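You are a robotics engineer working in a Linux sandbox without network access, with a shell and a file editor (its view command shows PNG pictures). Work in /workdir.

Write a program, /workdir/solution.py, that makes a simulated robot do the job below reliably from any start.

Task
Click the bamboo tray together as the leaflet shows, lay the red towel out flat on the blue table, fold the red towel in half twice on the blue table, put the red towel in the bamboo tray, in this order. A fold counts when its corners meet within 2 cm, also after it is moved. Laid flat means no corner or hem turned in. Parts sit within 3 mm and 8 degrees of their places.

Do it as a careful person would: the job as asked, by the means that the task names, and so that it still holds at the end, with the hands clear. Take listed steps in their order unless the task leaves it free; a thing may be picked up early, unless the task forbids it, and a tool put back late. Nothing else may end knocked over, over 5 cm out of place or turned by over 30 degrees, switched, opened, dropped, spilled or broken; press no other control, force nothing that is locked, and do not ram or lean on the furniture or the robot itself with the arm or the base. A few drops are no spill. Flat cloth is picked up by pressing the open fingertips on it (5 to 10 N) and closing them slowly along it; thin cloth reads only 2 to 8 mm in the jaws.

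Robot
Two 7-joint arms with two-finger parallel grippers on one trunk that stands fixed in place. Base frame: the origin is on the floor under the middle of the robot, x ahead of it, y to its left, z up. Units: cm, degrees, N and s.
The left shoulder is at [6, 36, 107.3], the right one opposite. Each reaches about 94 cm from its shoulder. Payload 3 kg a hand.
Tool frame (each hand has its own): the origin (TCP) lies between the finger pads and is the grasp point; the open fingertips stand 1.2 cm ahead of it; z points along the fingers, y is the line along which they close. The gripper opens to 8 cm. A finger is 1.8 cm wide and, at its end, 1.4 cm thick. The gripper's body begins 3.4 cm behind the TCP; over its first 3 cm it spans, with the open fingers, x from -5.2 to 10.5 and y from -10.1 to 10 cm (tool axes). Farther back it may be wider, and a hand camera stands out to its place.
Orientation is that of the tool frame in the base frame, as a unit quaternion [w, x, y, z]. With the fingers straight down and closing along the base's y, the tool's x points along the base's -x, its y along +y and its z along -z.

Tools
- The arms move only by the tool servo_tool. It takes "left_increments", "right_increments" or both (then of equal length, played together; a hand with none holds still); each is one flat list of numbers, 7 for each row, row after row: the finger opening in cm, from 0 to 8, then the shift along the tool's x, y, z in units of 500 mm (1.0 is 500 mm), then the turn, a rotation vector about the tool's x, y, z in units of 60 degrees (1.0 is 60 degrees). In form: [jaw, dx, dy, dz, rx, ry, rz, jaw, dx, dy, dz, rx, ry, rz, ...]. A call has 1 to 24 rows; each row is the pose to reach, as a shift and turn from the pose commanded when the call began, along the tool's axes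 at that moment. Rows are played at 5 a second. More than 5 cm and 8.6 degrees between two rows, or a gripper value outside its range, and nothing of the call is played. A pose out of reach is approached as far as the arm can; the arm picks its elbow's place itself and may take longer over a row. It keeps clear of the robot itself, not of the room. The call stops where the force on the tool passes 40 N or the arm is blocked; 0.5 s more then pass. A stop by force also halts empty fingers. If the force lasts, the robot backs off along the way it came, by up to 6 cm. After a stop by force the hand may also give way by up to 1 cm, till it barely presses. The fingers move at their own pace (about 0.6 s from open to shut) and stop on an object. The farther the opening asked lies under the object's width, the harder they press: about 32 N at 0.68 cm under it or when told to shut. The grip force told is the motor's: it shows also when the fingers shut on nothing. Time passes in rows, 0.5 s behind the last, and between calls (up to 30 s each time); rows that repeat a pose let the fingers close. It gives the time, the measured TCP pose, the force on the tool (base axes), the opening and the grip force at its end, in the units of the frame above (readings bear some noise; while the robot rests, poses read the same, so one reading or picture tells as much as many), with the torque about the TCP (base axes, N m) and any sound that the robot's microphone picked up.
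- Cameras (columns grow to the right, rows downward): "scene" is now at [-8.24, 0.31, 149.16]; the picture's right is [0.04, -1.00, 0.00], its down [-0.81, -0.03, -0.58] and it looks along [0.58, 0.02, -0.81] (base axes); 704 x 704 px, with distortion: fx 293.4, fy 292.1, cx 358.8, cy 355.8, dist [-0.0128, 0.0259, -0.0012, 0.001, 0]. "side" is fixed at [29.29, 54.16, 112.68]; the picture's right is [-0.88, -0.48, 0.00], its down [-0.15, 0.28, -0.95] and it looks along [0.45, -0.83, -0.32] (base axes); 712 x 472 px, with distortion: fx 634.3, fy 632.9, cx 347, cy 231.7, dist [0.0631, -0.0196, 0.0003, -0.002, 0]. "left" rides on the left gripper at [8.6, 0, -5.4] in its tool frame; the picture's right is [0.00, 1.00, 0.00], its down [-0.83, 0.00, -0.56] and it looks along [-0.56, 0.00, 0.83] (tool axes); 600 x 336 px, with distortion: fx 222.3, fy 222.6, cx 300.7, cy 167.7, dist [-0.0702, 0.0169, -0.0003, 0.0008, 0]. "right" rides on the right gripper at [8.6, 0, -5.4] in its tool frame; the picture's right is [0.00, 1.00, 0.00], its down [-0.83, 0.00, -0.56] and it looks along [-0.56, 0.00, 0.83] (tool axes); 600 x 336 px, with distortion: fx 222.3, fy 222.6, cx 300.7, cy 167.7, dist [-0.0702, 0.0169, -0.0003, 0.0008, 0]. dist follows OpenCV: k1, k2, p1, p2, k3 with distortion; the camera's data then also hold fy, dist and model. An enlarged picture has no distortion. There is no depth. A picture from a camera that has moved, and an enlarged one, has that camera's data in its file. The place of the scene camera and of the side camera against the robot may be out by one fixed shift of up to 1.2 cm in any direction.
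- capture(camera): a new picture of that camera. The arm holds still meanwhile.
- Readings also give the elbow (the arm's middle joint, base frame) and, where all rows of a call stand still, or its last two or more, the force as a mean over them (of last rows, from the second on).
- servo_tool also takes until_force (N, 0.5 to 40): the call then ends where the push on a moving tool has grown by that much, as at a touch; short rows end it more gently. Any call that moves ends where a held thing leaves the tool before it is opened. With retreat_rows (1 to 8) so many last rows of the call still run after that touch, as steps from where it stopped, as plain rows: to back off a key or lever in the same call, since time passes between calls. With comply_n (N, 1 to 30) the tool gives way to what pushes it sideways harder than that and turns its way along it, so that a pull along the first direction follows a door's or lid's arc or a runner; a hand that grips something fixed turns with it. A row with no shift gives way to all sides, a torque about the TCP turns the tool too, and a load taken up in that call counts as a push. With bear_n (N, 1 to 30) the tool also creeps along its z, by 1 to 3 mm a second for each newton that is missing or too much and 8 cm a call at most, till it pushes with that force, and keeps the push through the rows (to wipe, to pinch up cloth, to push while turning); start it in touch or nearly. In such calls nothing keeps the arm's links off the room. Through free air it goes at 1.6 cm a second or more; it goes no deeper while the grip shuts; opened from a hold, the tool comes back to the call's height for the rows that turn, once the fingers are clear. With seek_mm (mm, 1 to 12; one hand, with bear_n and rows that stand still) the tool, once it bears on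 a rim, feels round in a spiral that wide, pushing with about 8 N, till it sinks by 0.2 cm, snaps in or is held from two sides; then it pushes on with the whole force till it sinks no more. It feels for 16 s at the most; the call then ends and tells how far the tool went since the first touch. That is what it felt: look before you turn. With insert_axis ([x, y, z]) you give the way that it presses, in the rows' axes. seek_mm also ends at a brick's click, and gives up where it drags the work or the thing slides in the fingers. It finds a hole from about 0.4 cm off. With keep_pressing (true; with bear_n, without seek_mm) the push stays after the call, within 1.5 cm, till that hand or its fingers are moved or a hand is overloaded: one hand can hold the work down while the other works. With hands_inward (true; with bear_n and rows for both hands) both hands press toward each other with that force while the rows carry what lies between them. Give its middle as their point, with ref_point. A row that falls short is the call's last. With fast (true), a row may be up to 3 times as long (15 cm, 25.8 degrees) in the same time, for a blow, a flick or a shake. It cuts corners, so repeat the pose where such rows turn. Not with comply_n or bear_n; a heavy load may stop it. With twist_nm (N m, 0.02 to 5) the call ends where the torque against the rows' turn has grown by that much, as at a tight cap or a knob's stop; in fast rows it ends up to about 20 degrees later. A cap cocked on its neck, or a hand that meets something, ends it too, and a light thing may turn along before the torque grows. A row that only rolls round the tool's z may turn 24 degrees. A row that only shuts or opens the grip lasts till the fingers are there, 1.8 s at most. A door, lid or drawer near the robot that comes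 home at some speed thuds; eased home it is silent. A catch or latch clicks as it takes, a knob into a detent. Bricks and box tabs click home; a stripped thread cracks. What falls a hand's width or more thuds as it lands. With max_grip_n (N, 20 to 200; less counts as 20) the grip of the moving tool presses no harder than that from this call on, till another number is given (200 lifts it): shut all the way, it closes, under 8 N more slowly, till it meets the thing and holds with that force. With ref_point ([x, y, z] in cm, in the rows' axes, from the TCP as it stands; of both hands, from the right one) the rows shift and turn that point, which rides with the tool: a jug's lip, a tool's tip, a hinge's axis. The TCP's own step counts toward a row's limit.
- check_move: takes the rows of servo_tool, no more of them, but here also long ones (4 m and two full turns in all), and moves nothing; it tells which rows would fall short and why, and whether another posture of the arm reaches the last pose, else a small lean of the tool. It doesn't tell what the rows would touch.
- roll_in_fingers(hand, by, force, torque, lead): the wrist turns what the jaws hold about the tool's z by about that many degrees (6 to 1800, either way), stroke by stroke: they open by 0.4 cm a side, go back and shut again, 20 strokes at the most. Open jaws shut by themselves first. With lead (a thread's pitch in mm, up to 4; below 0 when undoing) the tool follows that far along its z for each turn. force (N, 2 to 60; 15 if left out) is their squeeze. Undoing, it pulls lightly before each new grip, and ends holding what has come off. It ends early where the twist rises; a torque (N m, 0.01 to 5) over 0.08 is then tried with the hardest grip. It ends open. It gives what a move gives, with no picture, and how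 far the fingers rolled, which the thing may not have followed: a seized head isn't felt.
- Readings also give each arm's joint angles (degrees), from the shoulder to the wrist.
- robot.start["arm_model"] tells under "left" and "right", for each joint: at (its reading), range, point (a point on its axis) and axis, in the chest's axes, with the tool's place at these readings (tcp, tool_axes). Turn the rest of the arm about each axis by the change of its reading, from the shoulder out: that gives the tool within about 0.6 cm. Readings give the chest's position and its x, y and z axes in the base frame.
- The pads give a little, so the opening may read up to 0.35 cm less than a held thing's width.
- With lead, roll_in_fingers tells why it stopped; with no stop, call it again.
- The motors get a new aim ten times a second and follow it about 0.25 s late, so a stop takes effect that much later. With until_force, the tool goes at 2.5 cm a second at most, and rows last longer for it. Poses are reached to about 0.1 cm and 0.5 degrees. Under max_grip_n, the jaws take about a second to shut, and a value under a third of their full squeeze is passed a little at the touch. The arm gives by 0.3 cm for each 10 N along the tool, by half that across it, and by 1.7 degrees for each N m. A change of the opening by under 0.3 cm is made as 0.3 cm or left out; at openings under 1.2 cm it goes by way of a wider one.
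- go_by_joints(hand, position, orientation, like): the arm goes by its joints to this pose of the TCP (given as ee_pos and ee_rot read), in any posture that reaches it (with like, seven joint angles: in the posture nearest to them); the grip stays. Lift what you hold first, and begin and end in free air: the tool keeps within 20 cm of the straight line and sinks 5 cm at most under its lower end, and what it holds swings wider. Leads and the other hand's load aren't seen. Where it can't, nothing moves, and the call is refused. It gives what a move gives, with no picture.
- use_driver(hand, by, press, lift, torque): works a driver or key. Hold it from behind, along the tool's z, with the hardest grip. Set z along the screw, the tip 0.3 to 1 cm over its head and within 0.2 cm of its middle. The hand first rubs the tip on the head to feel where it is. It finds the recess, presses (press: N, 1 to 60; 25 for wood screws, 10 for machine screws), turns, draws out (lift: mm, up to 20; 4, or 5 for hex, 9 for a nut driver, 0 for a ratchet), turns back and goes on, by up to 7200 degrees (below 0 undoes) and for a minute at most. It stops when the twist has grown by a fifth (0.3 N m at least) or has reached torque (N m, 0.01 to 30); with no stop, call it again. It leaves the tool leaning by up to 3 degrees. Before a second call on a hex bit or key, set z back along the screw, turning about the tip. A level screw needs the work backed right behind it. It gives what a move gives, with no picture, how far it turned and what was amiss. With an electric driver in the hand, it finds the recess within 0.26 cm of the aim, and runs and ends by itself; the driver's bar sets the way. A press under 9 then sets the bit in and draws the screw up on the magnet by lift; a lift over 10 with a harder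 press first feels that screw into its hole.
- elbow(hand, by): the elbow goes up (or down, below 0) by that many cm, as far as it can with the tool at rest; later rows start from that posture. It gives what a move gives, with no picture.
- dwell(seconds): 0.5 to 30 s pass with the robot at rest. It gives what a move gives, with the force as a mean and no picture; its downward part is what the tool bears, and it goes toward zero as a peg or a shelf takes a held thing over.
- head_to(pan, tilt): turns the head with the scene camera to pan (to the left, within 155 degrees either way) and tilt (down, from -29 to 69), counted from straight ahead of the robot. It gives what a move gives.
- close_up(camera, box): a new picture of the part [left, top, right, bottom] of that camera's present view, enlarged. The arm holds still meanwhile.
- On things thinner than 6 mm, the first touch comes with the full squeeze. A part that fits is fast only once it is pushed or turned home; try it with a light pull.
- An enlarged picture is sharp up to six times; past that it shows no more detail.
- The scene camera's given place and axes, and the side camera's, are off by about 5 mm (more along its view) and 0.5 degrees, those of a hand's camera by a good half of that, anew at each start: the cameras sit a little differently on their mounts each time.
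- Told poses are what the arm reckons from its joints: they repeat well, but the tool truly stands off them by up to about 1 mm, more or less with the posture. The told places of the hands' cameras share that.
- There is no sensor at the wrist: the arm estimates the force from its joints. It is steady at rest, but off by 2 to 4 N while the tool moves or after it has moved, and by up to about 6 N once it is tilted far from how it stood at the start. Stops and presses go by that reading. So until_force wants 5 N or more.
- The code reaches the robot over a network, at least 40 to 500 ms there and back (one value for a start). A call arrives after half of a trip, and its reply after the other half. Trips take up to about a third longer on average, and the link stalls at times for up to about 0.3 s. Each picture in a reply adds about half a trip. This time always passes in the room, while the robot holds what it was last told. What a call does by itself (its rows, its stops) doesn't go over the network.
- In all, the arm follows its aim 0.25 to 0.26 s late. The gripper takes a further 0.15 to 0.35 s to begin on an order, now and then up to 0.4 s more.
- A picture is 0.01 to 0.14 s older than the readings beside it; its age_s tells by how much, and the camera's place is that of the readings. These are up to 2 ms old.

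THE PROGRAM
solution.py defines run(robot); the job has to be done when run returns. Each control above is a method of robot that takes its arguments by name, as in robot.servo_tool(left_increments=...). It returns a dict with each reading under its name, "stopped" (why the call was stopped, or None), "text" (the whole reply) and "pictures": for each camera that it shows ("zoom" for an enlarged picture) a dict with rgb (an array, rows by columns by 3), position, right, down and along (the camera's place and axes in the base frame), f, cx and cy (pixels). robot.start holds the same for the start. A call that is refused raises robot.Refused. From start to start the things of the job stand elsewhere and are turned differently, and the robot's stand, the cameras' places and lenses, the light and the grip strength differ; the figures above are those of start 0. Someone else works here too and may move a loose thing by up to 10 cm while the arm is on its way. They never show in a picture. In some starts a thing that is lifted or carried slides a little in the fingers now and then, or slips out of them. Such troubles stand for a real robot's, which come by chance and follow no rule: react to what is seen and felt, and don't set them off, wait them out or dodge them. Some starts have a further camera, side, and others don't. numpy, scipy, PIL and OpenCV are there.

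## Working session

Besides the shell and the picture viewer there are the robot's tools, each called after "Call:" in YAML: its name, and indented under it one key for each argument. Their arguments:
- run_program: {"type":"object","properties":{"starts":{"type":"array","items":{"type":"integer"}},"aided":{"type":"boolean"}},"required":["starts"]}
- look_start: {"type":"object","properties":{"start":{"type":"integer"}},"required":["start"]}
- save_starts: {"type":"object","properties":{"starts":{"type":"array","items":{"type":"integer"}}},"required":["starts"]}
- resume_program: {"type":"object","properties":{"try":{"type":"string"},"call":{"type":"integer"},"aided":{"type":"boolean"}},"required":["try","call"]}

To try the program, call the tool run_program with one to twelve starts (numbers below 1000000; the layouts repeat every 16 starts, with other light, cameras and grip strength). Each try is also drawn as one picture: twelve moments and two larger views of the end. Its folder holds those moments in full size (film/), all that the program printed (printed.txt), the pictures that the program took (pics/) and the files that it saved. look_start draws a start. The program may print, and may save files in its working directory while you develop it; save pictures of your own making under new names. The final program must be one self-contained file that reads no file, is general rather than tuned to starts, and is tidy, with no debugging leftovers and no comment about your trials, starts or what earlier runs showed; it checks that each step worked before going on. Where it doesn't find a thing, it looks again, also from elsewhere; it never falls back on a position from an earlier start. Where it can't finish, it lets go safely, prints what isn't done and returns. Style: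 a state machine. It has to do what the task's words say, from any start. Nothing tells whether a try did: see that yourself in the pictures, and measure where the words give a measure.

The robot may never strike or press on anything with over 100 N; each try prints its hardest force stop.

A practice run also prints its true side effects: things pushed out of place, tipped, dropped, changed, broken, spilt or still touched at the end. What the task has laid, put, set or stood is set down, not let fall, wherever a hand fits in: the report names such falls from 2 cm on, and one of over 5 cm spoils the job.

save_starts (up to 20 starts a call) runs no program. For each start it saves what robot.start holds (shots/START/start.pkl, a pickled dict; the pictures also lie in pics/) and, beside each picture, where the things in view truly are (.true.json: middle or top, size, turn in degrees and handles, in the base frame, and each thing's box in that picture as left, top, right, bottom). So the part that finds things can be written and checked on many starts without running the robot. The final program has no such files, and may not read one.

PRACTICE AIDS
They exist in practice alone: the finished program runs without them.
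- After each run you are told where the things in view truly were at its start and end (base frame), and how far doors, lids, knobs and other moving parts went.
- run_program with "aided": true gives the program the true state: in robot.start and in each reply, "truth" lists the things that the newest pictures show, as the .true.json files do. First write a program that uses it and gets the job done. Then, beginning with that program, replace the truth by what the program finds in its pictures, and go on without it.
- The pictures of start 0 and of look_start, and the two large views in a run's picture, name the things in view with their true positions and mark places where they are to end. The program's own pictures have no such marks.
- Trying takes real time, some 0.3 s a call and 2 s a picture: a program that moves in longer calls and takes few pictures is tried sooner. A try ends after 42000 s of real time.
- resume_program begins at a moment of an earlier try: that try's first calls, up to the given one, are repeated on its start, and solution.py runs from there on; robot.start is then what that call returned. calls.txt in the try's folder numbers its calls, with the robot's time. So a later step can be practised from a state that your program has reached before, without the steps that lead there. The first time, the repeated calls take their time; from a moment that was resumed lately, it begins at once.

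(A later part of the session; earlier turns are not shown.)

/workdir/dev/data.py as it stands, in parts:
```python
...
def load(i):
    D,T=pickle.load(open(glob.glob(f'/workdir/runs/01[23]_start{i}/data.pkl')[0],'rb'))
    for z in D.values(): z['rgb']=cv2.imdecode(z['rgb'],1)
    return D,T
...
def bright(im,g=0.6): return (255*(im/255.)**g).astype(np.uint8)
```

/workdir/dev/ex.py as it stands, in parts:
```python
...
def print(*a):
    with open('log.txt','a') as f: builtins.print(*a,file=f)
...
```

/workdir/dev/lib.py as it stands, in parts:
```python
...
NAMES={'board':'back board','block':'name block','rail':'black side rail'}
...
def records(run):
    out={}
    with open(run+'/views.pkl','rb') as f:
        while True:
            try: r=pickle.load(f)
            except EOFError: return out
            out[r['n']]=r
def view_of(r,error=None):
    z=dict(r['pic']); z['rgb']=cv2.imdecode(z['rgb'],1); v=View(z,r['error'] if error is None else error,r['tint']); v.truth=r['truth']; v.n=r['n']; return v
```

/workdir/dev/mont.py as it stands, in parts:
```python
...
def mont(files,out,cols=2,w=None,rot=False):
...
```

```bash
cd /workdir && cat src/g_tray.py; cat dev/devtools.py dev/x1.py dev/build.py dev/lib.py dev/show.py
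```

```text
# ---------------------------------------------------------------- the tray

SLOT_DEPTH = 2.0
# The leaflet's steps: the part and where it sits in the tray's frame.
SITES = [("board", shift(15.4, 0, RIM - SLOT_DEPTH) @ turn(Z, 90)),
         ("block", shift(-15.4, 0, RIM - SLOT_DEPTH) @ turn(Z, 90)),
         ("rail", shift(0, 11.7, RIM)),
         ("rail", shift(0, -11.7, RIM))]
ENTRY = {"board": SLOT_DEPTH, "block": SLOT_DEPTH, "rail": 0.8}     # way from first touch to home
SURE = 1.0                                                          # score of a part that is seen well
HALF_TURN = turn(Z, 180)
BEHIND_LEAFLET = Shape([Prism([(0, -21, 0), (15.1, -21, 26.4), (20, -21, 26.4), (20, -21, 0)], 42 * Y)], pitch=1.0)


def top_grip(kind, along=0.0):
    """The tool in the frame of a standing part that it holds from above."""
    return hand_at((along, 0, SHAPES[kind].high[2] - 0.5), 0)


class Assembly:
    """The states that click the parts into the tray. The right hand does the work, the left helps."""

    def __init__(self, arms, eyes):
        self.arms, self.eyes = arms, eyes
        self.table = self.leaflet = self.tray = None
        self.seated = []            # indices of the sites that are done
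        self.loose = []             # (kind, pose) of the parts on the table, the next one first
        self.held = None            # pose of the held part in the frame of the right tool

    @property
    def step(self):
        return min(set(range(len(SITES))) - set(self.seated))

    @property
    def kind(self):
        return SITES[self.step][0]

    def tray_things(self, tray=None):
        tray = self.tray if tray is None else tray
        return [(TRAY, tray)] + [(SHAPES[SITES[k][0]], tray @ SITES[k][1]) for k in self.seated]

    def surroundings(self, loose):
        return [(BEHIND_LEAFLET, self.leaflet)] + [(SHAPES[kind], pose) for kind, pose in loose]

    def own_hand(self):
        return Shape(fingers(self.arms.width("right")), pitch=2), self.arms.pose("right")

    def look_round(self):
        """Find the table, the leaflet and the tray with the scene camera."""
        self.arms.park(jaw=8.0)
        self.eyes.aim_head()
        for _ in range(3):
            view = self.eyes.scene((26, 118), (-84, 74))
            self.table, table_score = find_table(view)
            self.leaflet, _ = find_leaflet(view, self.table)
            self.tray, tray_score = find_tray(view, self.table)
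            log("table", table_score, spot(self.table), "tray", tray_score)  #DEV
            if table_score > 0.5 and tray_score > SURE:
                return self.calibrate
        raise Trouble("the table and the tray are not in sight")

    def tray_in(self, view, reach, hidden_by=()):
        """Follow the tray to where a hand's view shows it."""
        poses = [self.tray @ turn(Z, yaw) for yaw in (0, -1.5, 1.5, -3, 3)]
        shifts = cells((-reach, reach + 0.1), (-reach, reach + 0.1), 0.25)
        pose, score = search(view, TRAY, poses, shifts, view.colour("tray"), 0.25, 1, hidden_by)
        log("  tray in view", view.n, score, difference(self.tray, pose)[[0, 1, 5]], versus(view, "tray", pose))  #DEV
        return pose if score > 0.8 else None

    def calibrate(self):
        """Learn the mounting errors of the right hand's camera and the scene camera from the tray."""
        views, middle = [], np.minimum(spot(self.tray), [66, 99, 99])
        for distance, heading, lean, aside in ((40, 180, -10, (0, 4)), (28, 100, -15, (0, 0)),
                                               (28, 260, 10, (0, 0)), (20, 320, 0, (-8, 0))):
            self.arms.travel({"right": looking_at(middle + [*aside, RIM], distance, heading, lean)})
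            views.append((self.eyes.hand("right"), [self.own_hand()]))
        self.tray = self.tray_in(views[0][0], 3.0, views[0][1])
        if self.tray is None:
            return self.look_round
        numbers, shares = fit(lambda n: [(view, view.told @ motion(n[:6]), TRAY, slid(self.tray, n[6:]), hidden)
                                         for view, hidden in views],
                              np.array([0.3, 0.3, 0.5, 0.35, 0.35, 0.35, 1, 1, 2]), (16, 10, 6, 4, 2.5, 1.5))
        log("calibrated", numbers[:6], np.array(shares), versus(views[0][0], "tray", slid(self.tray, numbers[6:])))  #DEV
        if min(shares) < 0.5:
            return self.look_round
        self.eyes.error["right"], self.tray = numbers[:6], slid(self.tray, numbers[6:])
        self.arms.park(["right"])
        view = self.eyes.scene((26, 118), (-84, 74))
        numbers, shares = fit(lambda n: [(view, view.told @ motion(n[:6]), shape, pose, ()) for shape, pose in
                                         ((TRAY, self.tray), (TABLE, slid(self.table, n[6:])))],
                              np.array([0.9, 0.9, 0.9, 0.5, 0.5, 0.5, 2, 2, 0.2]), (9, 6, 4, 2.5, 1.5))
        log("scene", numbers[:6], np.array(shares), spot(slid(self.table, numbers[6:])))  #DEV
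        if shares[0] < 0.5:
            return self.look_round
        self.eyes.error["scene"], self.table = numbers[:6], slid(self.table, numbers[6:])
        view.camera = view.told @ motion(numbers[:6])
        self.leaflet, _ = find_leaflet(view, self.table)
        return self.find_parts

    def parts_in(self, view):
        """The loose parts that a view shows, as (kind, pose, score)."""
        found, known = [], self.tray_things()
        for kind in sorted((SITES[k][0] for k in range(len(SITES)) if k not in self.seated), key="block".__eq__):
            pose, score = find_part(view, kind, self.table, self.leaflet, known)
            log("  seen", view.n, kind, score, *(() if pose is None else (spot(pose), is_lying(pose), versus(view, kind, pose))))  #DEV
            if score > 0.7:
                found.append((kind, pose, score))
                known = known + [(SHAPES[kind], pose)]
        return found

    def find_parts(self):
        """Find the loose parts, from the scene camera and, if the next one does not show well, from the hand."""
        self.arms.park()
        front = self.table[0, 3]
        found = self.parts_in(self.eyes.scene((front, front + 48), (-42, 24)))
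        for heading in (270, 200):
            best = max((item for item in found if item[0] == self.kind), key=lambda item: item[2], default=None)
            if best and best[2] > SURE:
                self.loose = [best[:2]] + [item[:2] for item in found if item is not best]
                return self.draw_tray_near
            if self.kind == "rail":
                raise Trouble("covered")
            self.arms.travel({"right": looking_at((front + 24, -8, TOP), 38, heading, 0)})
            found = self.parts_in(self.eyes.hand("right"))
        raise Trouble(f"the {self.kind} is not in sight")

    def draw_tray_near(self):
        """Slide the tray toward the robot if its far side is out of easy reach."""
        def trouble(tray):
            return max(min(strain("right", tray @ site @ flip @ top_grip(kind)) for flip in (np.eye(4), HALF_TURN))
                       for kind, site in SITES)

        if trouble(self.tray) > 0.05:
            options = [(3 * trouble(tray) + 0.02 * np.linalg.norm(way), tray)
                       for way in cells((-20, 0), (-6, 7), 2.0) for tray in [shift(*way) @ self.tray]
                       if on_table(self.table, carry(tray, TRAY.prisms[0].corners), 1).all()]
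            for _, tray in sorted(options, key=lambda item: item[0]):
                if self.way_is_clear(tray):
                    self.slide_tray(tray)
                    break
        return self.pick

    def way_is_clear(self, goal):
        way = difference(self.tray, goal)
        least = min(1.5, gap(TRAY, self.tray, self.surroundings(self.loose)) - 0.1)
        return all(gap(TRAY, self.tray @ motion(way * share), self.surroundings(self.loose)) > least
                   for share in np.linspace(0.1, 1, 10))

    def slide_tray(self, goal):
        """Take the tray by a side (its rail, once that is on) and slide it to a pose."""
        arms, railed = self.arms, len(self.seated) == len(SITES)
        grips = [shift(0, side * 11.7, 0) @ hand_at((0, 0, RIM + (3.1 if railed else -0.2)), heading)
                 for side in (1, -1) for heading in (0, 180)]
        swing = wrap(bearing(goal[:3, 0]) - bearing(self.tray[:3, 0]))
        others = self.surroundings(self.loose)

        def cost(grip):
            wound = abs(winding("right", goal @ grip) - winding("right", self.tray @ grip) - swing) > 120
            return 9 * wound + sum(strain("right", tray @ grip) + max(0, 1 - gap(hand_shape(4), tray @ grip, others))
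                                   for tray in (self.tray, goal))

        grip = min(grips, key=cost)
        arms.travel({"right": raised(self.tray @ grip, 9)}, jaw=4.5)
        self.tray = self.refind_tray()
        if not arms.move("right", raised(self.tray @ grip, 4), self.tray @ grip, step=2.5):
            raise Trouble("the hand does not get down to the tray")
        arms.grip(["right"], 0)
        if abs(arms.width("right") - 1.5) > 0.4:
            raise Trouble("the tray is not in the fingers")
        way = np.r_[spot(goal)[:2] - spot(self.tray)[:2], swing]
        arms.move("right", *(slid(self.tray, way * share) @ grip for share in np.linspace(0.1, 1, 10)), step=2)
        self.tray = slid(self.tray, way)
        arms.grip(["right"], 4.5)
        arms.rise(["right"], 9)
        self.tray = self.refind_tray()

    def refind_tray(self, carried=()):
        """The tray's pose from the right hand's view of it."""
        hidden = [self.own_hand(), *carried, *self.tray_things()[1:]]
        pose = self.tray_in(self.eyes.hand("right"), 2.0, hidden)
        if pose is None:
            raise Trouble("the tray is not where it was")
        return pose

    def plan_grasp(self, pose):
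        """The best way to take the next part: the tool's pose, the opening, and the part's pose in the tool."""
        kind, lying = self.kind, is_lying(pose)
        shape, others = SHAPES[kind], self.surroundings(self.loose[1:]) + self.tray_things()
        middle, heading = middle_of(kind, pose), bearing(pose[:3, 0])
        opening = {"rail": 3.6, "board": 7.6, "block": 6.6}[kind] if lying else 3.6
        hand, options = hand_shape(opening), []
        for flip, along, lean, tilt in itertools.product((0, 180), (0, 1.2, -1.2, 2.4, -2.4), (0, 10, -10, 20, -20),
                                                         (0, 8, -8, 16, -16, 24, -24, 32, -32)):
            if lying and (along < 0 or lean < 0 or abs(tilt) > 16):
                continue
            height = middle[2] - shape.high[1] + TIP + 0.15 if lying else pose[2, 3] + shape.high[2] - 0.5
            height += 0.9 * abs(np.sin(np.radians(lean))) + lying * (opening / 2 + 1.4) * abs(np.sin(np.radians(tilt))) / 2
            square = hand_at((*middle[:2], height), heading + flip) @ shift(along, 0, 0)
            tool = square @ turn(X, tilt) @ turn(Y, -lean)
            cost = strain("right", tool) + abs(along) / shape.high[0] + abs(lean) / 50 + abs(tilt) / 30
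            options.append((cost + abs(winding("right", tool)) / 2000, tool, inverse(square @ turn(Y, -lean)) @ pose))
        best = (np.inf, None, None)
        for cost, tool, held in sorted(options, key=lambda item: item[0]):
            if cost >= best[0]:
                break
            room = min(gap(hand, tool, others), carry(tool, hand.prisms[0].corners)[:, 2].min() - TOP)
            cost += 2 * max(0, 1.2 - room) + 5 * max(0, 0.3 - room)
            if cost < best[0]:
                best = (cost, tool, held)
                self.dev = (cost, room)  #DEV
        log("  grasp", np.array(self.dev), spot(best[1]), slant(best[1]), winding("right", best[1]))  #DEV
        return best[1], opening, best[2]

    def pick(self):
        """Look at the next part from close by, take it and lift it."""
        arms, kind, pose = self.arms, self.kind, self.loose[0][1]
        tool, opening, _ = self.plan_grasp(pose)
        aside = tool[:3, 1] * np.sign(tool[:3, 1] @ (shoulder("right") - spot(tool))) * [1, 1, 0]
        arms.travel({"right": shift(*(4.5 * aside + 9 * Z)) @ tool}, jaw=opening)
        view = self.eyes.hand("right")
        hidden = [self.own_hand()] + [(SHAPES[other], at) for other, at in self.loose[1:]]
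        poses = [slid(pose, (0, 0, yaw)) for yaw in range(-12, 13, 3)]
        pose, score = search(view, SHAPES[kind], poses, cells((-2, 2.1), (-2, 2.1), 0.25),
                             view.colour(kind, view.scale(spot(pose))), 0.25, 2, hidden)
        log("  close", view.n, score, difference(self.loose[0][1], pose), versus(view, kind, pose))  #DEV
        if score < 0.75:
            return self.find_parts
        tool, opening, held = self.plan_grasp(pose)
        above = tool @ shift(0, 0, -5)
        arms.travel({"right": above}, height=above[2, 3] + 4, step=4.5)
        if not arms.move("right", tool, step=1.5, until_force=10):
            raise Trouble(f"the fingers do not get down round the {kind}")
        arms.grip(["right"], 0)
        across = {"rail": 1.0}.get(kind, SHAPES[kind].high[2]) if is_lying(pose) else 2 * SHAPES[kind].high[1]
        log("  gripped", arms.width("right"), arms.reading["right_finger_force"], arms.force("right"))  #DEV
        if abs(arms.width("right") - across) > 0.35:
            raise Trouble(f"the {kind} is not squarely in the fingers")
        self.held = held
        arms.move("right", raised(tool, 1.5), raised(shift(*(aside * 1.5)) @ tool, 9), step=3)
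        return self.stand_up if is_lying(pose) else self.insert

    def stand_up(self):
        """Turn a lying part upright: the left hand takes its end and rolls it, the right takes it anew."""
        arms, kind = self.arms, self.kind
        shape = SHAPES[kind]
        way = np.sign(self.held[0, 0])                       # the part's x along the tool's x, or against it
        level = hand_at((self.table[0, 3] + 15, -6, TOP + 17), -75)
        flat = motion(np.r_[0, 0, 0, 0, np.degrees(np.arcsin(way * self.held[2, 0])), 0])
        arms.travel({"right": level @ flat}, step=6)
        self.look_at_held()  #DEV
        part = arms.pose("right") @ self.held @ (np.eye(4) if way > 0 else HALF_TURN)
        reach = shape.high[0] - 1.1
        hold = shift(-reach, 0, 2.7 if kind == "rail" else shape.middle[2]) @ turn(Y, 90) @ HALF_TURN
        roll = -90 * np.sign(part[:3, 2] @ np.cross(level[:3, 0], Z))
        lying = part @ shift(*shape.middle) @ turn(X, -4 * np.sign(part[2, 1]) * (kind == "rail")) @ shift(*-shape.middle)
        left = lying @ hold
        ready = turn(left[:3, 2], roll) @ left
        ready = placed(ready, spot(left) - 12 * left[:3, 2])
        arms.travel({"left": hand_at(spot(ready) + [0, 12, 8], 180)}, jaw=4.5)
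        if not (arms.move("left", ready, step=9) and arms.move("left", left @ shift(0, 0, -5), step=9)
                and arms.move("left", left, step=2.5, rest=1)):
            raise Trouble("the left hand does not reach the part")
        arms.grip(["left"], 0)
        log("  left holds", arms.width("left"), arms.force("left"), arms.force("right"))  #DEV
        if abs(arms.width("left") - 2 * shape.high[1]) > 0.35:
            raise Trouble(f"the left hand has missed the {kind}")
        arms.grip(["right"], 8.0)
        self.held = None
        upright = placed(ready, spot(left))
        right = upright @ inverse(hold) @ top_grip(kind, max(0, 4.5 - reach))
        arms.move("right", raised(right, 4))
        arms.move("left", upright, step=9, rest=1)
        self.eyes.hand("right")  #DEV
        arms.move("right", right, jaw=4.0, step=1.5, rest=1)
        arms.grip(["right"], 0)
        log("  right holds", arms.width("right"), arms.force("left"), arms.force("right"))  #DEV
        if abs(arms.width("right") - 2 * shape.high[1]) > 0.35:
            raise Trouble(f"the right hand has missed the {kind}")
        self.held = inverse(arms.pose("right")) @ arms.pose("left") @ inverse(hold)
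        arms.grip(["left"], 4.5)
        arms.move("left", upright @ shift(0, 0, -10), hand_at(spot(ready) + [0, 12, 8], 180), step=9)
        return self.insert

    def look_at_held(self):
        view = self.eyes.hand("right")
        log("  held", view.n, versus(view, self.kind, self.arms.pose("right") @ self.held))  #DEV
        pickle.dump((view.n, self.kind, self.held, self.tray), open("held.pkl", "ab"))  #DEV
        return view

    def insert(self):
        """Bring the held part over its place, ease it in and press it home."""
        arms, kind = self.arms, self.kind
        sites = [(k, site @ flip) for k, (other, site) in enumerate(SITES) for flip in (np.eye(4), HALF_TURN)
                 if other == kind and k not in self.seated]

        def cost(item):
            tool = self.tray @ item[1] @ inverse(self.held)
            crowded = max(0, 1 - gap(hand_shape(2), tool, self.surroundings(self.loose[1:])))
            return strain("right", tool) + 3 * crowded + abs(winding("right", tool) - winding("right", arms.pose("right"))) / 900

        index, site = min(sites, key=cost)
        inward = unit((spot(self.tray) - spot(self.tray @ site)) * [1, 1, 0])
        entry = ENTRY[kind]
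        arms.travel({"right": shift(*(3.5 * inward + (entry + 2.5) * Z)) @ self.tray @ site @ inverse(self.held)},
                    height=TOP + 13, step=6)
        view = self.look_at_held()
        hidden = [self.own_hand(), (SHAPES[kind], arms.pose("right") @ self.held), *self.tray_things()[1:]]
        self.tray = self.tray_in(view, 2.0, hidden)
        home = self.tray @ site @ inverse(self.held)
        arms.move("right", raised(home, entry + 1.5), raised(home, entry + 0.4), step=2, rest=2)
        log("  over", difference(raised(home, entry + 0.4), arms.pose("right")), arms.force("right"))  #DEV
        self.look_at_held()  #DEV
        arms.move("right", raised(home, -0.5), step=0.3, until_force=6)
        log("  eased", arms.pose("right")[2, 3] - home[2, 3], arms.force("right"), extra(arms.reading))  #DEV
        down = arms.pose("right")[:3, :3].T @ -Z
        if arms.pose("right")[2, 3] - home[2, 3] > entry - 0.25:
            arms.play({"right": [(0, arms.pose("right"))] * 3}, bear_n=12, seek_mm=4, insert_axis=down.tolist())
            log("  sought", difference(home, arms.pose("right")), arms.force("right"), extra(arms.reading))  #DEV
        for _ in range(3):
            arms.move("right", raised(arms.pose("right"), -0.8), step=0.15)
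            log("  pressed", arms.pose("right")[2, 3] - home[2, 3], arms.force("right"), extra(arms.reading))  #DEV
            if arms.reading["stopped"]:
                break
        arms.grip(["right"], 4.0)
        arms.rise(["right"], 8)
        view = self.eyes.hand("right")  #DEV
        log("  seated", view.n, versus(view, kind, self.tray @ site), versus(view, "tray", self.tray))  #DEV
        self.held, self.loose = None, self.loose[1:]
        self.seated.append(index)
        if len(self.seated) == len(SITES):
            return None
        return self.find_parts
import builtins, pickle, os, traceback
np.set_printoptions(precision=2,suppress=True,linewidth=220)
LOGT=[0]
def log(*a):
    with open('log.txt','a') as f: builtins.print('%6.1f'%LOGT[0],*['%.2f'%x if isinstance(x,(float,np.floating)) else x for x in a],file=f)
def extra(r): return [l for l in r['text'].split('\n') if l and not l.startswith(('left_','right_','t:','chest','head','left j','right j','truth'))]
def note(arms,plan,options):
    r=arms.reading; LOGT[0]=r['t']; e=extra(r)
    bad=[(h,apart(arms.pose(h),rows[-1][1])) for h,rows in plan.items() if np.any(apart(arms.pose(h),rows[-1][1])>[.8,3])]
    if any(k in l for l in e for k in('short','ound','lick','top','left the','slid','itself','felt')) or r['stopped'] or bad or options=='joints':
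        log('     !',options,r['stopped'],e,bad,[(h,r[h+'_ee_pos'],np.round(r[h+'_joint angles']).astype(int).tolist()) for h in (plan or HANDS)])
TRUTH={}; NPIC=[0]
def keep(eyes,camera,view,r):
    LOGT[0]=eyes.arms.reading['t']; NPIC[0]+=1
    z=dict(r['pictures']['zoom']); z['rgb']=cv2.imencode('.jpg',z['rgb'],[1,95])[1]
    view.n=NPIC[0]; view.truth=r.get('truth',[])
    with open('views.pkl','ab') as f: pickle.dump(dict(n=NPIC[0],t=LOGT[0],camera=camera,pic=z,error=eyes.error[camera],tint=view.tint,truth=view.truth,pose={h:eyes.arms.pose(h) for h in HANDS},width={h:eyes.arms.width(h) for h in HANDS}),f)
DEVNAMES={'board':'back board','block':'name block','rail':'black side rail','tray':'bamboo tray'}
def versus(view,kind,pose):
    sh=TRAY if kind=='tray' else SHAPES[kind]; c=carry(pose,(sh.low+sh.high)/2+[0,0,.38*(kind=='tray')])
    ts=[t for t in view.truth if t['name']==DEVNAMES[kind] and 'centre' in t]
    if not ts: return ''
    t=min(ts,key=lambda t:np.linalg.norm(t['centre']-c))
    return 'err %s yaw %.1f tilt %s/%.1f'%(pose[:3,:3].T@(c-t['centre']),wrap(bearing(pose[:,0])-t['yaw']-90*(kind in('rail','tray')),0,180),t['tilt'],np.degrees(np.arccos(np.clip(pose[2,2],-1,1))))
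def true_towel(view):
    for t in view.truth:
        if t['name']=='red towel': return np.array(t['own_corners']),t['top_z'],t['lies_open']
def run(robot):
    arms=Arms(robot); eyes=Eyes(robot,arms); job=Assembly(arms,eyes); state=job.look_round; seen={}
    try:
        while state:
            log('==',state.__name__); k=(state.__name__,len(job.seated)); seen[k]=seen.get(k,0)+1
            if seen[k]>2: break
            state=state()
    except Exception as e: log(traceback.format_exc()[-700:])
"""build.py [final] [extra dev files...]"""
import sys,glob,re
a=sys.argv[1:]; src=''.join(open(f).read() for f in sorted(glob.glob('/workdir/src/[a-z]_*.py')))
if a[:1]==['final']: src=''.join(l for l in src.splitlines(True) if '#DEV' not in l)
else: src+='\n'+''.join(open('/workdir/dev/'+f).read()+'\n' for f in ['devtools.py']+a)
compile(src,'solution.py','exec'); open('/workdir/solution.py','w').write(src)
import glob,sys,os
sys.path.insert(0,'/workdir/dev')
for _f in sorted(glob.glob('/workdir/src/[a-y]_*.py')): exec(compile(open(_f).read(),_f,'exec'))
from data import *
from mont import mont
def thing(T,name): return [t for t in T if t['name']==name and ('centre' in t or name=='blue table')]
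NAMES={'board':'back board','block':'name block','rail':'black side rail'}
np.set_printoptions(precision=2,suppress=True,linewidth=200)
def draw(v,items,k=1,g=0.7):
    im=cv2.resize(bright(v.rgb[...,::-1],g),None,fx=k,fy=k,interpolation=cv2.INTER_CUBIC)
    for sh,pose in items:
        _,uv,_,w=v.outline(sh,pose)
        for p,ww in zip(uv,w): cv2.circle(im,tuple(np.round(((p+.5)*k-.5)*16).astype(int)),12,(0,255,0) if ww>.9 else (0,200,255),-1,cv2.LINE_AA,4)
    return im
def crop(v,im,pt,r,k=1):
    c=v.project(np.array(pt,float))*k; s=r*v.scale(np.array(pt,float))*k
    return cv2.getRectSubPix(im,(int(2*s),int(2*s)),tuple(map(float,c)))
import pickle
def lastrun(start=None):
    return sorted(glob.glob('/workdir/runs/*_start%s'%('*' if start is None else start)))[-1]
def records(run):
    out={}
    with open(run+'/views.pkl','rb') as f:
        while True:
            try: r=pickle.load(f)
            except EOFError: return out
            out[r['n']]=r
def view_of(r,error=None):
    z=dict(r['pic']); z['rgb']=cv2.imdecode(z['rgb'],1); v=View(z,r['error'] if error is None else error,r['tint']); v.truth=r['truth']; v.n=r['n']; return v
"""show.py start|runfolder n1 n2 ... [-w width] [-c cols]"""
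from lib import *
a=sys.argv[1:]; w=500;c=3
if '-w' in a: k=a.index('-w'); w=int(a[k+1]); del a[k:k+2]
if '-c' in a: k=a.index('-c'); c=int(a[k+1]); del a[k:k+2]
ims=[]
for x in a:
    if ':' in x:
        s,x=x.split(':'); R=records('/workdir/runs/'+s if '_' in s else lastrun(s)); tag=s
    for n in x.split(','):
        r=R[int(n)]; im=bright(cv2.imdecode(r['pic']['rgb'],1)[...,::-1],.7).copy(); cv2.putText(im,f'{tag}:{n} t={r["t"]:.0f}',(4,18),0,.6,(0,255,255),2); ims.append(im)
mont(ims,'/workdir/dev/m.png',c,w)
```

```bash
cd /workdir && ls runs/016_start2 runs/016_start2/film; grep -v '^ *[0-9.]* *!' runs/016_start2/log.txt | cut -c1-330 | head -90
```

```text
runs/016_start2:
calls.txt
film
film.png
held.pkl
log.txt
pics
printed.txt
solution.py
views.pkl

runs/016_start2/film:
00_0s.png
01_16s.png
02_44s.png
03_57s.png
04_75s.png
05_103s.png
06_122s.png
07_147s.png
08_174s.png
09_197s.png
10_235s.png
11_279s.png
   0.0 == look_round
   2.6 table 1.31 [40.93 -2.   74.  ] tray 1.64
   2.6 == calibrate
  25.2   tray in view 2 1.65 [ 1.58  0.11 -0.66] err [0.13 0.23 0.03] yaw -0.1 tilt 0/0.0
  25.2 calibrated [ 0.14  0.32 -0.14 -0.05 -0.19  0.06] [0.94 0.94 0.89 0.96] err [0.03 0.02 0.03] yaw -0.2 tilt 0/0.0
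  29.7 scene [-1.41  0.1  -0.46  0.    0.12  0.63] [0.9  0.85] [40.66  0.01 74.  ]
  29.7 == find_parts
  33.1   seen 7 board 1.61 [65.1  -6.97 74.  ] False err [ 0.22 -0.24  0.  ] yaw -0.0 tilt 0/0.0
  33.1   seen 7 rail 1.37 [50.41 -6.1  75.01] True err [-0.13  0.1   0.15] yaw -0.2 tilt 94/94.0
  33.1   seen 7 rail 1.32 [ 49.85 -12.99  75.01] True err [-0.07  0.1   0.15] yaw -0.4 tilt 94/94.0
  33.1   seen 7 block 1.37 [72.19 -3.58 74.  ] False err [ 0.15 -0.24 -0.1 ] yaw -1.3 tilt 1/0.0
  33.1 == draw_tray_near
  33.1 == pick
  33.1   grasp [0.19 1.72] [64.71 -8.1  78.7 ] [0. 0. 0.] 45.57
  45.2   close 8 1.46 [-0.09  0.13  0.    0.    0.   -0.25] err [ 0.13 -0.11  0.  ] yaw -0.3 tilt 0/0.0
  45.2   grasp [0.19 1.83] [64.55 -8.14 78.7 ] [0. 0. 0.] 45.30
  52.8   gripped 1.13 37.20 [-0.7 -1.4 -1.5]
  54.7 == insert
  58.9   held 9 err [0.13 0.01 0.03] yaw -0.1 tilt 0/0.2
  58.9   tray in view 9 1.56 [ 0.07 -0.34  0.1 ] err [ 0.1  -0.32  0.03] yaw -0.1 tilt 0/0.0
  61.6   over [ 0.05  0.01 -0.03 -0.07 -0.14 -0.03] [ 0.6  1.4 -2.3]
  63.0   held 10 err [0.09 0.03 0.04] yaw -0.1 tilt 0/0.2
  65.4   eased 1.68 [-0.5  0.2 -0.7] ["stopped in row 4 (right hand): the force on the tool changed by as much as was asked; the commanded pose now lies on the row's line, as far along as the tool got"]
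  67.6   pressed 1.67 [-6.6 -1.4 18.6] []
  69.9   pressed 1.66 [ 0.5 -0.6  0.3] ['stops so far: 1, the hardest at 41 N', 'stopped in row 6 (right hand): the force on the tool passed its limit at 41 N (the readings are from after the stop); the commanded pose is now the measured one']
  74.3   seated 11 err [ 0.2   0.11 -0.8 ] yaw -0.1 tilt 8/0.0 err [ 0.1  -0.32  0.03] yaw -0.1 tilt 0/0.0
  74.3 == find_parts
  77.8   seen 12 rail 1.36 [50.41 -6.1  75.01] True err [-0.13  0.1   0.15] yaw -0.2 tilt 94/94.0
  77.8   seen 12 rail 1.33 [ 49.85 -12.99  75.01] True err [-0.07  0.1   0.15] yaw -0.4 tilt 94/94.0
  77.8   seen 12 block 1.62 [72.28 -3.58 74.  ] False err [ 0.2  -0.32 -0.1 ] yaw -1.0 tilt 1/0.0
  77.8 == draw_tray_near
  77.8 == pick
  77.8   grasp [0.22 2.68] [72.28 -3.58 77.86] [ 8.75 -4.85  0.  ] 34.95
  90.0   close 13 0.93 [-0.03  0.24  0.    0.    0.    0.92] err [ 0.17 -0.09 -0.1 ] yaw -0.1 tilt 1/0.0
  90.0   grasp [0.2 4.4] [72.06 -3.49 77.7 ] [0. 0. 0.] 35.72
  97.5   gripped 1.21 36.50 [ 1.5 -0.4 -0.8]
  99.3 == insert
 104.1   held 14 err [ 0.12 -0.    0.  ] yaw -0.1 tilt 1/0.1
 104.1   tray in view 14 1.45 [-0.02  0.23 -0.15] err [ 0.07 -0.09  0.03] yaw -0.3 tilt 0/0.0
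 106.9   over [-0.04  0.04  0.07  0.11  0.03 -0.18] [ 0.8  0.2 -1.8]
 108.3   held 15 err [ 0.17  0.03 -0.07] yaw -0.1 tilt 1/0.1
 110.8   eased 1.69 [ 0.4 -0.6  1.8] ['stops so far: 1, the hardest at 41 N', "stopped in row 4 (right hand): the force on the tool changed by as much as was asked; the commanded pose now lies on the row's line, as far along as the tool got"]
 113.0   pressed 1.65 [-1.8  1.2 13.1] ['stops so far: 1, the hardest at 41 N']
 115.1   pressed 1.03 [ 5.7  5.1 13.3] ['stops so far: 1, the hardest at 41 N']
 117.3   pressed 0.52 [ 3.4  4.9 18.2] ['stops so far: 1, the hardest at 41 N']
 122.2   seated 16 err [ 0.12 -0.01 -0.8 ] yaw -0.3 tilt 13/0.0 err [ 0.04 -0.31  0.03] yaw -0.3 tilt 0/0.0
 122.2 == find_parts
 125.8   seen 17 rail 1.36 [50.4  -6.1  75.01] True err [-0.12  0.1   0.14] yaw -0.2 tilt 94/94.0
 125.8   seen 17 rail 1.33 [ 49.84 -13.    75.01] True err [-0.06  0.1   0.14] yaw -0.4 tilt 94/94.0
 125.8 == draw_tray_near
 125.8 == pick
 125.8   grasp [0.02 2.19] [50.62 -3.12 75.35] [ 0. -0.  0.] -40.62
 133.6   close 18 1.19 [ 0.01 -0.01 -0.12  0.   -0.24  0.02] err [-0.11  0.09  0.02] yaw -0.5 tilt 94/94.0
 133.6   grasp [0.02 2.18] [50.61 -3.24 75.35] [ 0. -0.  0.] -40.77
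 141.0   gripped 1.13 37.00 [-1.2 -1.4 -0.4]
 142.8 == stand_up
 146.9   held 19 err [-0.07  0.17 -0.16] yaw 8.0 tilt 91/94.2
 159.0   left holds 1.40 [-4.   5.  -0.2] [0.2 0.9 0. ]
 169.8   right holds 1.40 [-3.4  4.8  0.8] [ 0.3  1.9 -1.7]
 174.2 == insert
 178.5   held 21 err [-0.09 -0.04 -0.06] yaw -0.5 tilt 0/0.0
 178.5   tray in view 21 1.61 [-0.06  0.32 -0.5 ] err [-0.02  0.01  0.03] yaw -0.8 tilt 0/0.0
 181.2   over [ 0.02 -0.06  0.01  0.03 -0.01 -0.24] [ 1.1  0.1 -0.3]
 182.7   held 22 err [-0.11 -0.01 -0.07] yaw -0.5 tilt 0/0.0
 185.1   eased 0.67 [-0.6  0.   1.9] ['stops so far: 1, the hardest at 41 N', "stopped in row 5 (right hand): the force on the tool changed by as much as was asked; the commanded pose now lies on the row's line, as far along as the tool got"]
 188.8   sought [-0.11 -0.    0.27  0.21  1.07 -0.39] [1.4 0.  0.7] ['the right tool went since the first touch: [-0.1, 0.06, -0.95]', 'stops so far: 1, the hardest at 41 N', 'stopped in row 3 (right hand): it sank and bears again, or is held from two sides; the commanded pose is now the measured one']
 190.9   pressed -0.41 [-6.2  0.  12.6] ['heard: snap', 'stops so far: 1, the hardest at 41 N']
 193.1   pressed -0.42 [-11.3  -1.3  26.8] ['stops so far: 1, the hardest at 41 N']
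 194.8   pressed -0.42 [-3.   0.6  2.8] ['stops so far: 2, the hardest at 42 N', 'stopped in row 4 (right hand): the force on the tool passed its limit at 42 N (the readings are from after the stop); the commanded pose is now the measured one']
 199.7   seated 23 err [-0.04 -0.12  0.25] yaw -0.8 tilt 0/0.0 err [0.17 0.11 0.03] yaw -0.8 tilt 0/0.0
 199.7 == find_parts
 204.1   seen 24 rail 1.33 [ 49.85 -12.99  75.01] True err [-0.07  0.1   0.15] yaw -0.4 tilt 94/94.0
 204.1 == draw_tray_near
 204.1 == pick
 204.1   grasp [0.02 3.36] [ 50.08 -10.    75.35] [ 0. -0.  0.] -34.89
 210.4   close 25 1.20 [ 0.   -0.01 -0.11 -0.   -0.2   0.01] err [-0.08  0.09  0.04] yaw -0.6 tilt 94/94.0
 210.4   grasp [0.02 3.29] [ 50.08 -10.11  75.35] [ 0. -0.  0.] -34.99
 218.0   gripped 1.13 37.10 [-0.7  0.5 -0.6]
 219.7 == stand_up
 224.0   held 26 err [-0.14  0.19 -0.13] yaw 11.0 tilt 91/94.1
 235.1   left holds 1.40 [-3.3  4.3 -0.7] [ 0.6 -0.9 -1.1]
 245.8   right holds 1.40 [-3.9  4.3 -0.8] [ 1.4 -1.   2.5]
 250.1 == insert
 254.2   held 28 err [-0.18  0.03 -0.04] yaw 0.1 tilt 1/0.2
 254.2   tray in view 28 1.59 [ 0.55 -0.12 -0.22] err [0.73 0.   0.03] yaw -1.0 tilt 0/0.0
 257.0   over [ 0.02  0.03  0.    0.28 -0.19 -0.22] [-1.1  0.3  0.4]
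 258.4   held 29 err [-0.13  0.06 -0.04] yaw 0.2 tilt 1/0.3
 260.8   eased 0.72 [-1.   1.1  0.1] ['stops so far: 2, the hardest at 42 N', "stopped in row 4 (right hand): the force on the tool changed by as much as was asked; the commanded pose now lies on the row's line, as far along as the tool got"]
 269.6   sought [-0.49  0.16  0.43  0.13  0.02 -0.22] [-0.7  0.   2.7] ['the right tool went since the first touch: [-0.42, 0.36, -1.13]', 'stops so far: 2, the hardest at 42 N', 'stopped in row 3 (right hand): it sank and bears again, or is held from two sides; the commanded pose is now the measured one']
 271.7   pressed -0.44 [-8.1 -0.1 23.6] ['stops so far: 2, the hardest at 42 N']
```

```bash
cd /workdir && cat shots/2/pics/000_scene.true.json | python3 -c "
import json,sys
d=json.load(sys.stdin)
for t in (d if isinstance(d,list) else d.get('things',d)): print(t)
" | cut -c1-700; cat dev/mont.py dev/data.py
```

```text
{'name': 'bamboo tray', 'centre': [66.9, -37.5, 75.7], 'size': [24.8, 32.8, 3.5], 'yaw': 35.0, 'tilt': 0, 'foot_top_z': [74.0, 77.5], 'box': [419, 310, 554, 403]}
{'name': 'back board', 'centre': [64.8, -7.1, 76.6], 'size': [14.0, 1.2, 5.2], 'yaw': -109.0, 'tilt': 0, 'foot_top_z': [74.0, 79.2], 'box': [368, 341, 412, 365]}
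{'name': 'name block', 'centre': [71.9, -3.6, 76.2], 'size': [8.0, 1.2, 4.2], 'yaw': -118.0, 'tilt': 1, 'foot_top_z': [74.0, 78.3], 'box': [366, 328, 390, 345]}
{'name': 'black side rail', 'centre': [50.4, -4.5, 74.8], 'size': [1.6, 14.8, 3.5], 'yaw': 86.0, 'tilt': 94, 'foot_top_z': [73.9, 75.7], 'box': [375, 372, 389, 415]}
{'name': 'black side rail', 'centre': [49.9, -11.4, 74.8], 'size': [1.6, 14.8, 3.5], 'yaw': 86.0, 'tilt': 94, 'foot_top_z': [73.9, 75.7], 'box': [400, 374, 414, 418]}
{'name': 'red towel', 'centre': [63.8, 24.8, 74.1], 'corners': [[45.9, 49.3, 74.1], [45.8, -0.7, 74.1], [81.2, -0.6, 74.1], [81.4, 49.2, 74.1]], 'top_z': 74.2, 'own_corners': [[45.8, -0.7, 74.1], [81.2, -0.6, 74.1], [81.4, 49.2, 74.1], [45.9, 49.3, 74.1]], 'lies_open': 1.0, 'box': [190, 322, 369, 410]}
{'name': 'blue table', 'top': [76.5, 0.0, 74.0], 'size': [128.0, 70.0], 'yaw': -90.0}
{'name': 'bamboo tray', 'top': [66.9, -37.5, 74.6], 'size': [22.0, 28.8], 'yaw': 35.0}
{'name': 'leaflet', 'centre': [100.6, -0.8, 87.3], 'size': [42.0, 19.3, 26.5], 'yaw': -90.0, 'tilt': 0, 'foot_top_z': [74.0, 100.5], 'box': [310, 218, 430, 307]}
import sys,cv2,numpy as np
def mont(files,out,cols=2,w=None,rot=False):
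    ims=[]
    for f in files:
        im=cv2.imread(f) if isinstance(f,str) else f
        if rot: im=im[::-1,::-1].copy()
        if w: im=cv2.resize(im,(w,int(im.shape[0]*w/im.shape[1])),interpolation=cv2.INTER_AREA if w<im.shape[1] else cv2.INTER_CUBIC)
        if isinstance(f,str): cv2.putText(im,f.split('/')[-1][:-4],(4,14),0,.45,(0,255,255),1)
        ims.append(im)
    W=max(i.shape[1] for i in ims); rows=[]
    for k in range(0,len(ims),cols):
        r=ims[k:k+cols]; H=max(i.shape[0] for i in r)
        row=np.zeros((H,W*cols,3),np.uint8)
        for j,i in enumerate(r): row[:i.shape[0],j*W:j*W+i.shape[1]]=i
        rows.append(row)
    cv2.imwrite(out,np.vstack(rows))
if __name__=='__main__':
    a=sys.argv[1:]; cols=2;w=None;rot=False
    while a[0][0]=='-':
        if a[0]=='-c': cols=int(a[1]);a=a[2:]
        elif a[0]=='-w': w=int(a[1]);a=a[2:]
        elif a[0]=='-r': rot=True;a=a[1:]
    mont(a,'/workdir/dev/m.png',cols,w,rot)
import pickle,glob,cv2,numpy as np
def load(i):
    D,T=pickle.load(open(glob.glob(f'/workdir/runs/01[23]_start{i}/data.pkl')[0],'rb'))
    for z in D.values(): z['rgb']=cv2.imdecode(z['rgb'],1)
    return D,T
IDS=list(range(200,224))
def bgr(z): return np.ascontiguousarray(z['rgb'][...,::-1])
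def bright(im,g=0.6): return (255*(im/255.)**g).astype(np.uint8)
```

```bash
cd /workdir && python3 dev/show.py 2:9,10,11,14,15,16,21,22,23 -w 600 -c 3
```

```text
(no output)
```

View /workdir/dev/m.png

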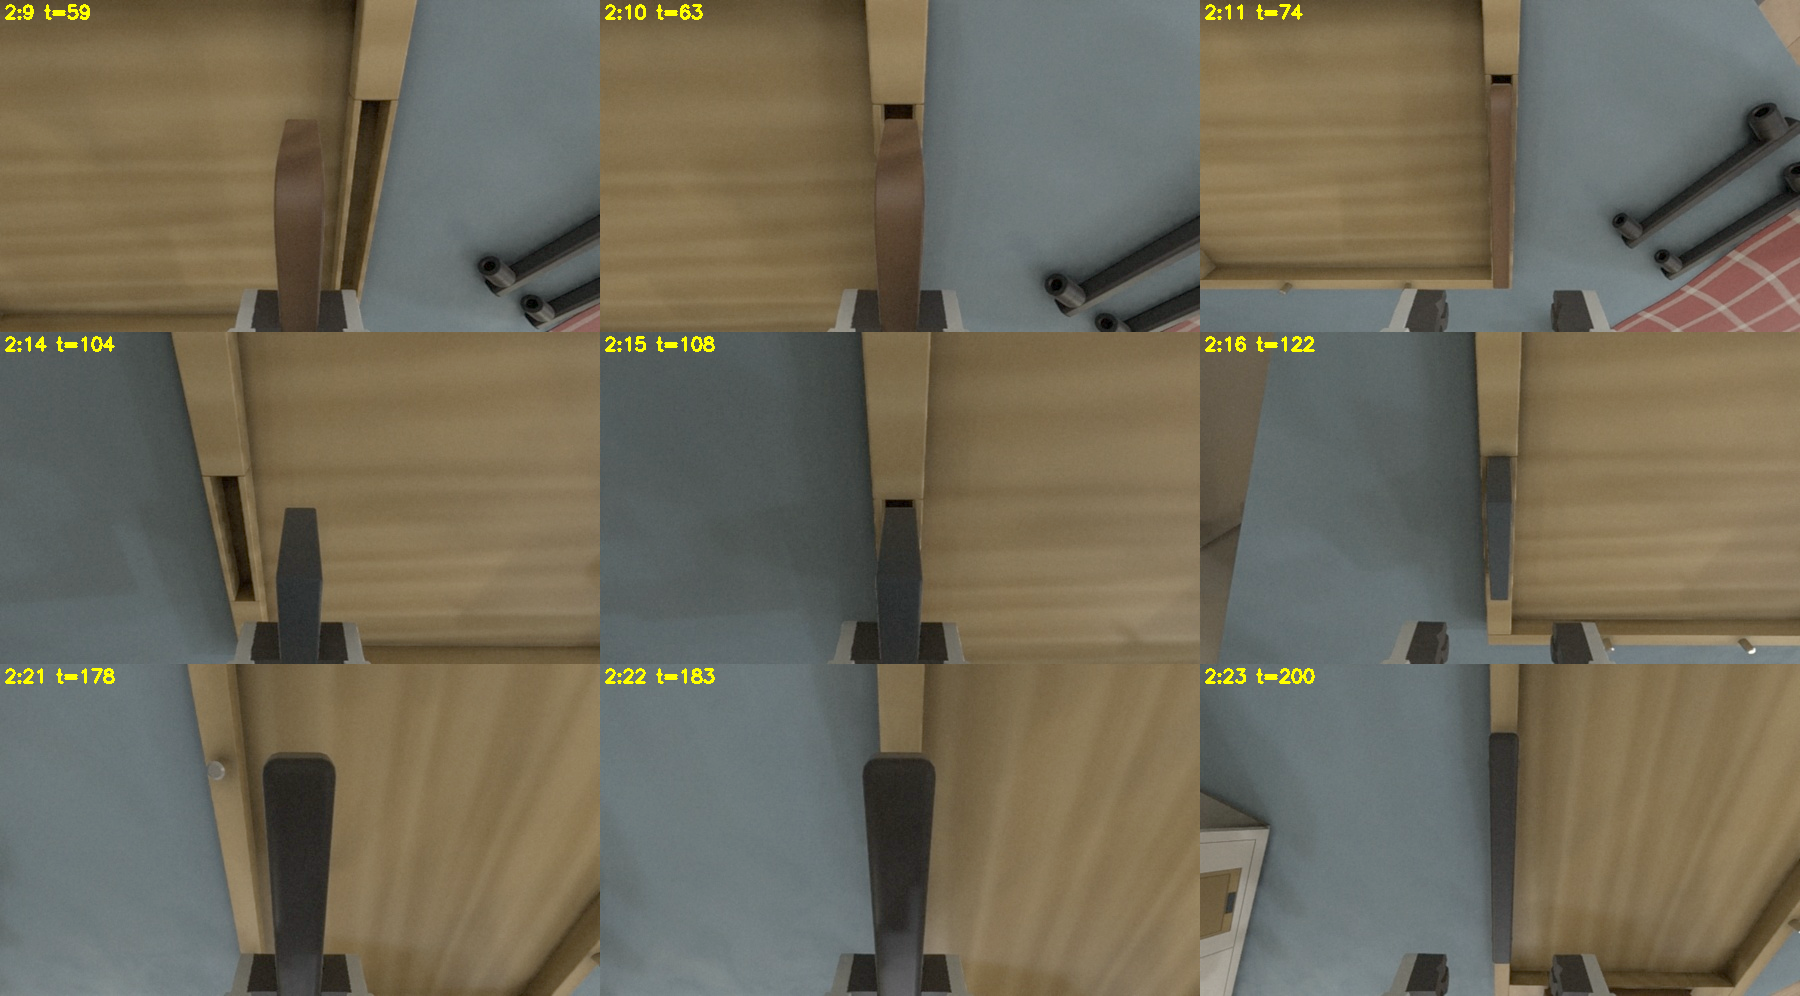

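```bash
cd /workdir && cat > dev/t14.py <<'E'
from lib import *
R=records('/workdir/runs/016_start2')
ims=[]
for n,box in ((9,(420,100,720,400)),(14,(270,180,570,480)),(21,(230,60,530,360)),(10,(310,100,610,400))):
    v=view_of(R[n]); print(v.rgb.shape,v.f,v.centre)
    k=v.rgb.shape[1]/920
    b=[int(x*k) for x in box]
    im=bright(v.rgb[b[1]:b[3],b[0]:b[2],::-1],.7); ims.append(im)
mont(ims,'/workdir/dev/m.png',4,450)
for n in (2,3,4,5,9,10,11,14,16,21,23,28,30):
    if n in R: print(n,[(t['centre'],t['yaw']) for t in R[n]['truth'] if t['name']=='bamboo tray' and 'centre' in t],[(t['name'],t['centre'],t['yaw'],t['tilt']) for t in R[n]['truth'] if t['name'] in NAMES.values() and t['centre'][2]>76.5])
E
python3 dev/t14.py
```

```text
(332, 600, 3) 265.9 [301.8 216. ]
(332, 600, 3) 265.9 [301.8 216. ]
(332, 600, 3) 265.9 [301.8 216. ]
(332, 600, 3) 265.9 [301.8 216. ]
2 [([66.9, -37.5, 75.7], 35.0)] [('back board', [64.8, -7.1, 76.6], -109.0, 0)]
3 [([66.9, -37.5, 75.7], 35.0)] [('back board', [64.8, -7.1, 76.6], -109.0, 0)]
4 [([66.9, -37.5, 75.7], 35.0)] [('back board', [64.8, -7.1, 76.6], -109.0, 0)]
5 [([66.9, -37.5, 75.7], 35.0)] [('back board', [64.8, -7.1, 76.6], -109.0, 0)]
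9 [([66.9, -37.5, 75.7], 35.0)] [('back board', [60.0, -27.7, 81.7], -145.0, 0)]
10 [([66.9, -37.5, 75.7], 35.0)] [('back board', [58.2, -24.7, 79.7], -145.0, 0)]
11 [([66.9, -37.5, 75.7], 35.0)] [('back board', [58.2, -24.8, 78.1], -145.0, 8)]
14 [([66.9, -37.5, 75.7], 35.0)] [('back board', [58.2, -24.8, 78.1], -145.0, 8), ('name block', [73.8, -47.1, 81.4], -145.0, 1)]
16 [([66.7, -37.6, 75.7], 35.0)] [('back board', [58.2, -24.9, 78.1], -145.0, 8), ('name block', [75.6, -50.1, 77.6], -145.0, 13)]
21 [([66.7, -37.6, 75.7], 35.0)] [('back board', [58.2, -24.9, 78.1], -145.0, 8), ('name block', [75.6, -50.1, 77.6], -145.0, 13), ('black side rail', [73.6, -32.8, 81.8], 35.0, 0)]
23 [([66.9, -37.7, 75.7], 35.0)] [('back board', [58.4, -24.8, 78.1], -146.0, 8), ('name block', [75.7, -50.2, 77.6], -145.0, 13), ('black side rail', [76.5, -31.0, 78.2], 35.0, 0)]
28 [([66.9, -37.7, 75.7], 35.0)] [('back board', [58.4, -24.8, 78.1], -146.0, 8), ('name block', [75.7, -50.2, 77.6], -145.0, 13), ('black side rail', [76.5, -31.0, 78.2], 35.0, 0), ('black side rail', [60.1, -42.3, 81.8], 34.0, 1)]
30 [([66.9, -37.7, 75.7], 35.0)] [('back board', [58.4, -24.9, 78.1], -145.0, 8), ('name block', [75.8, -50.2, 77.6], -145.0, 13), ('black side rail', [76.6, -31.0, 78.2], 35.0, 0), ('black side rail', [56.5, -43.5, 78.1], 34.0, 0)]
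```

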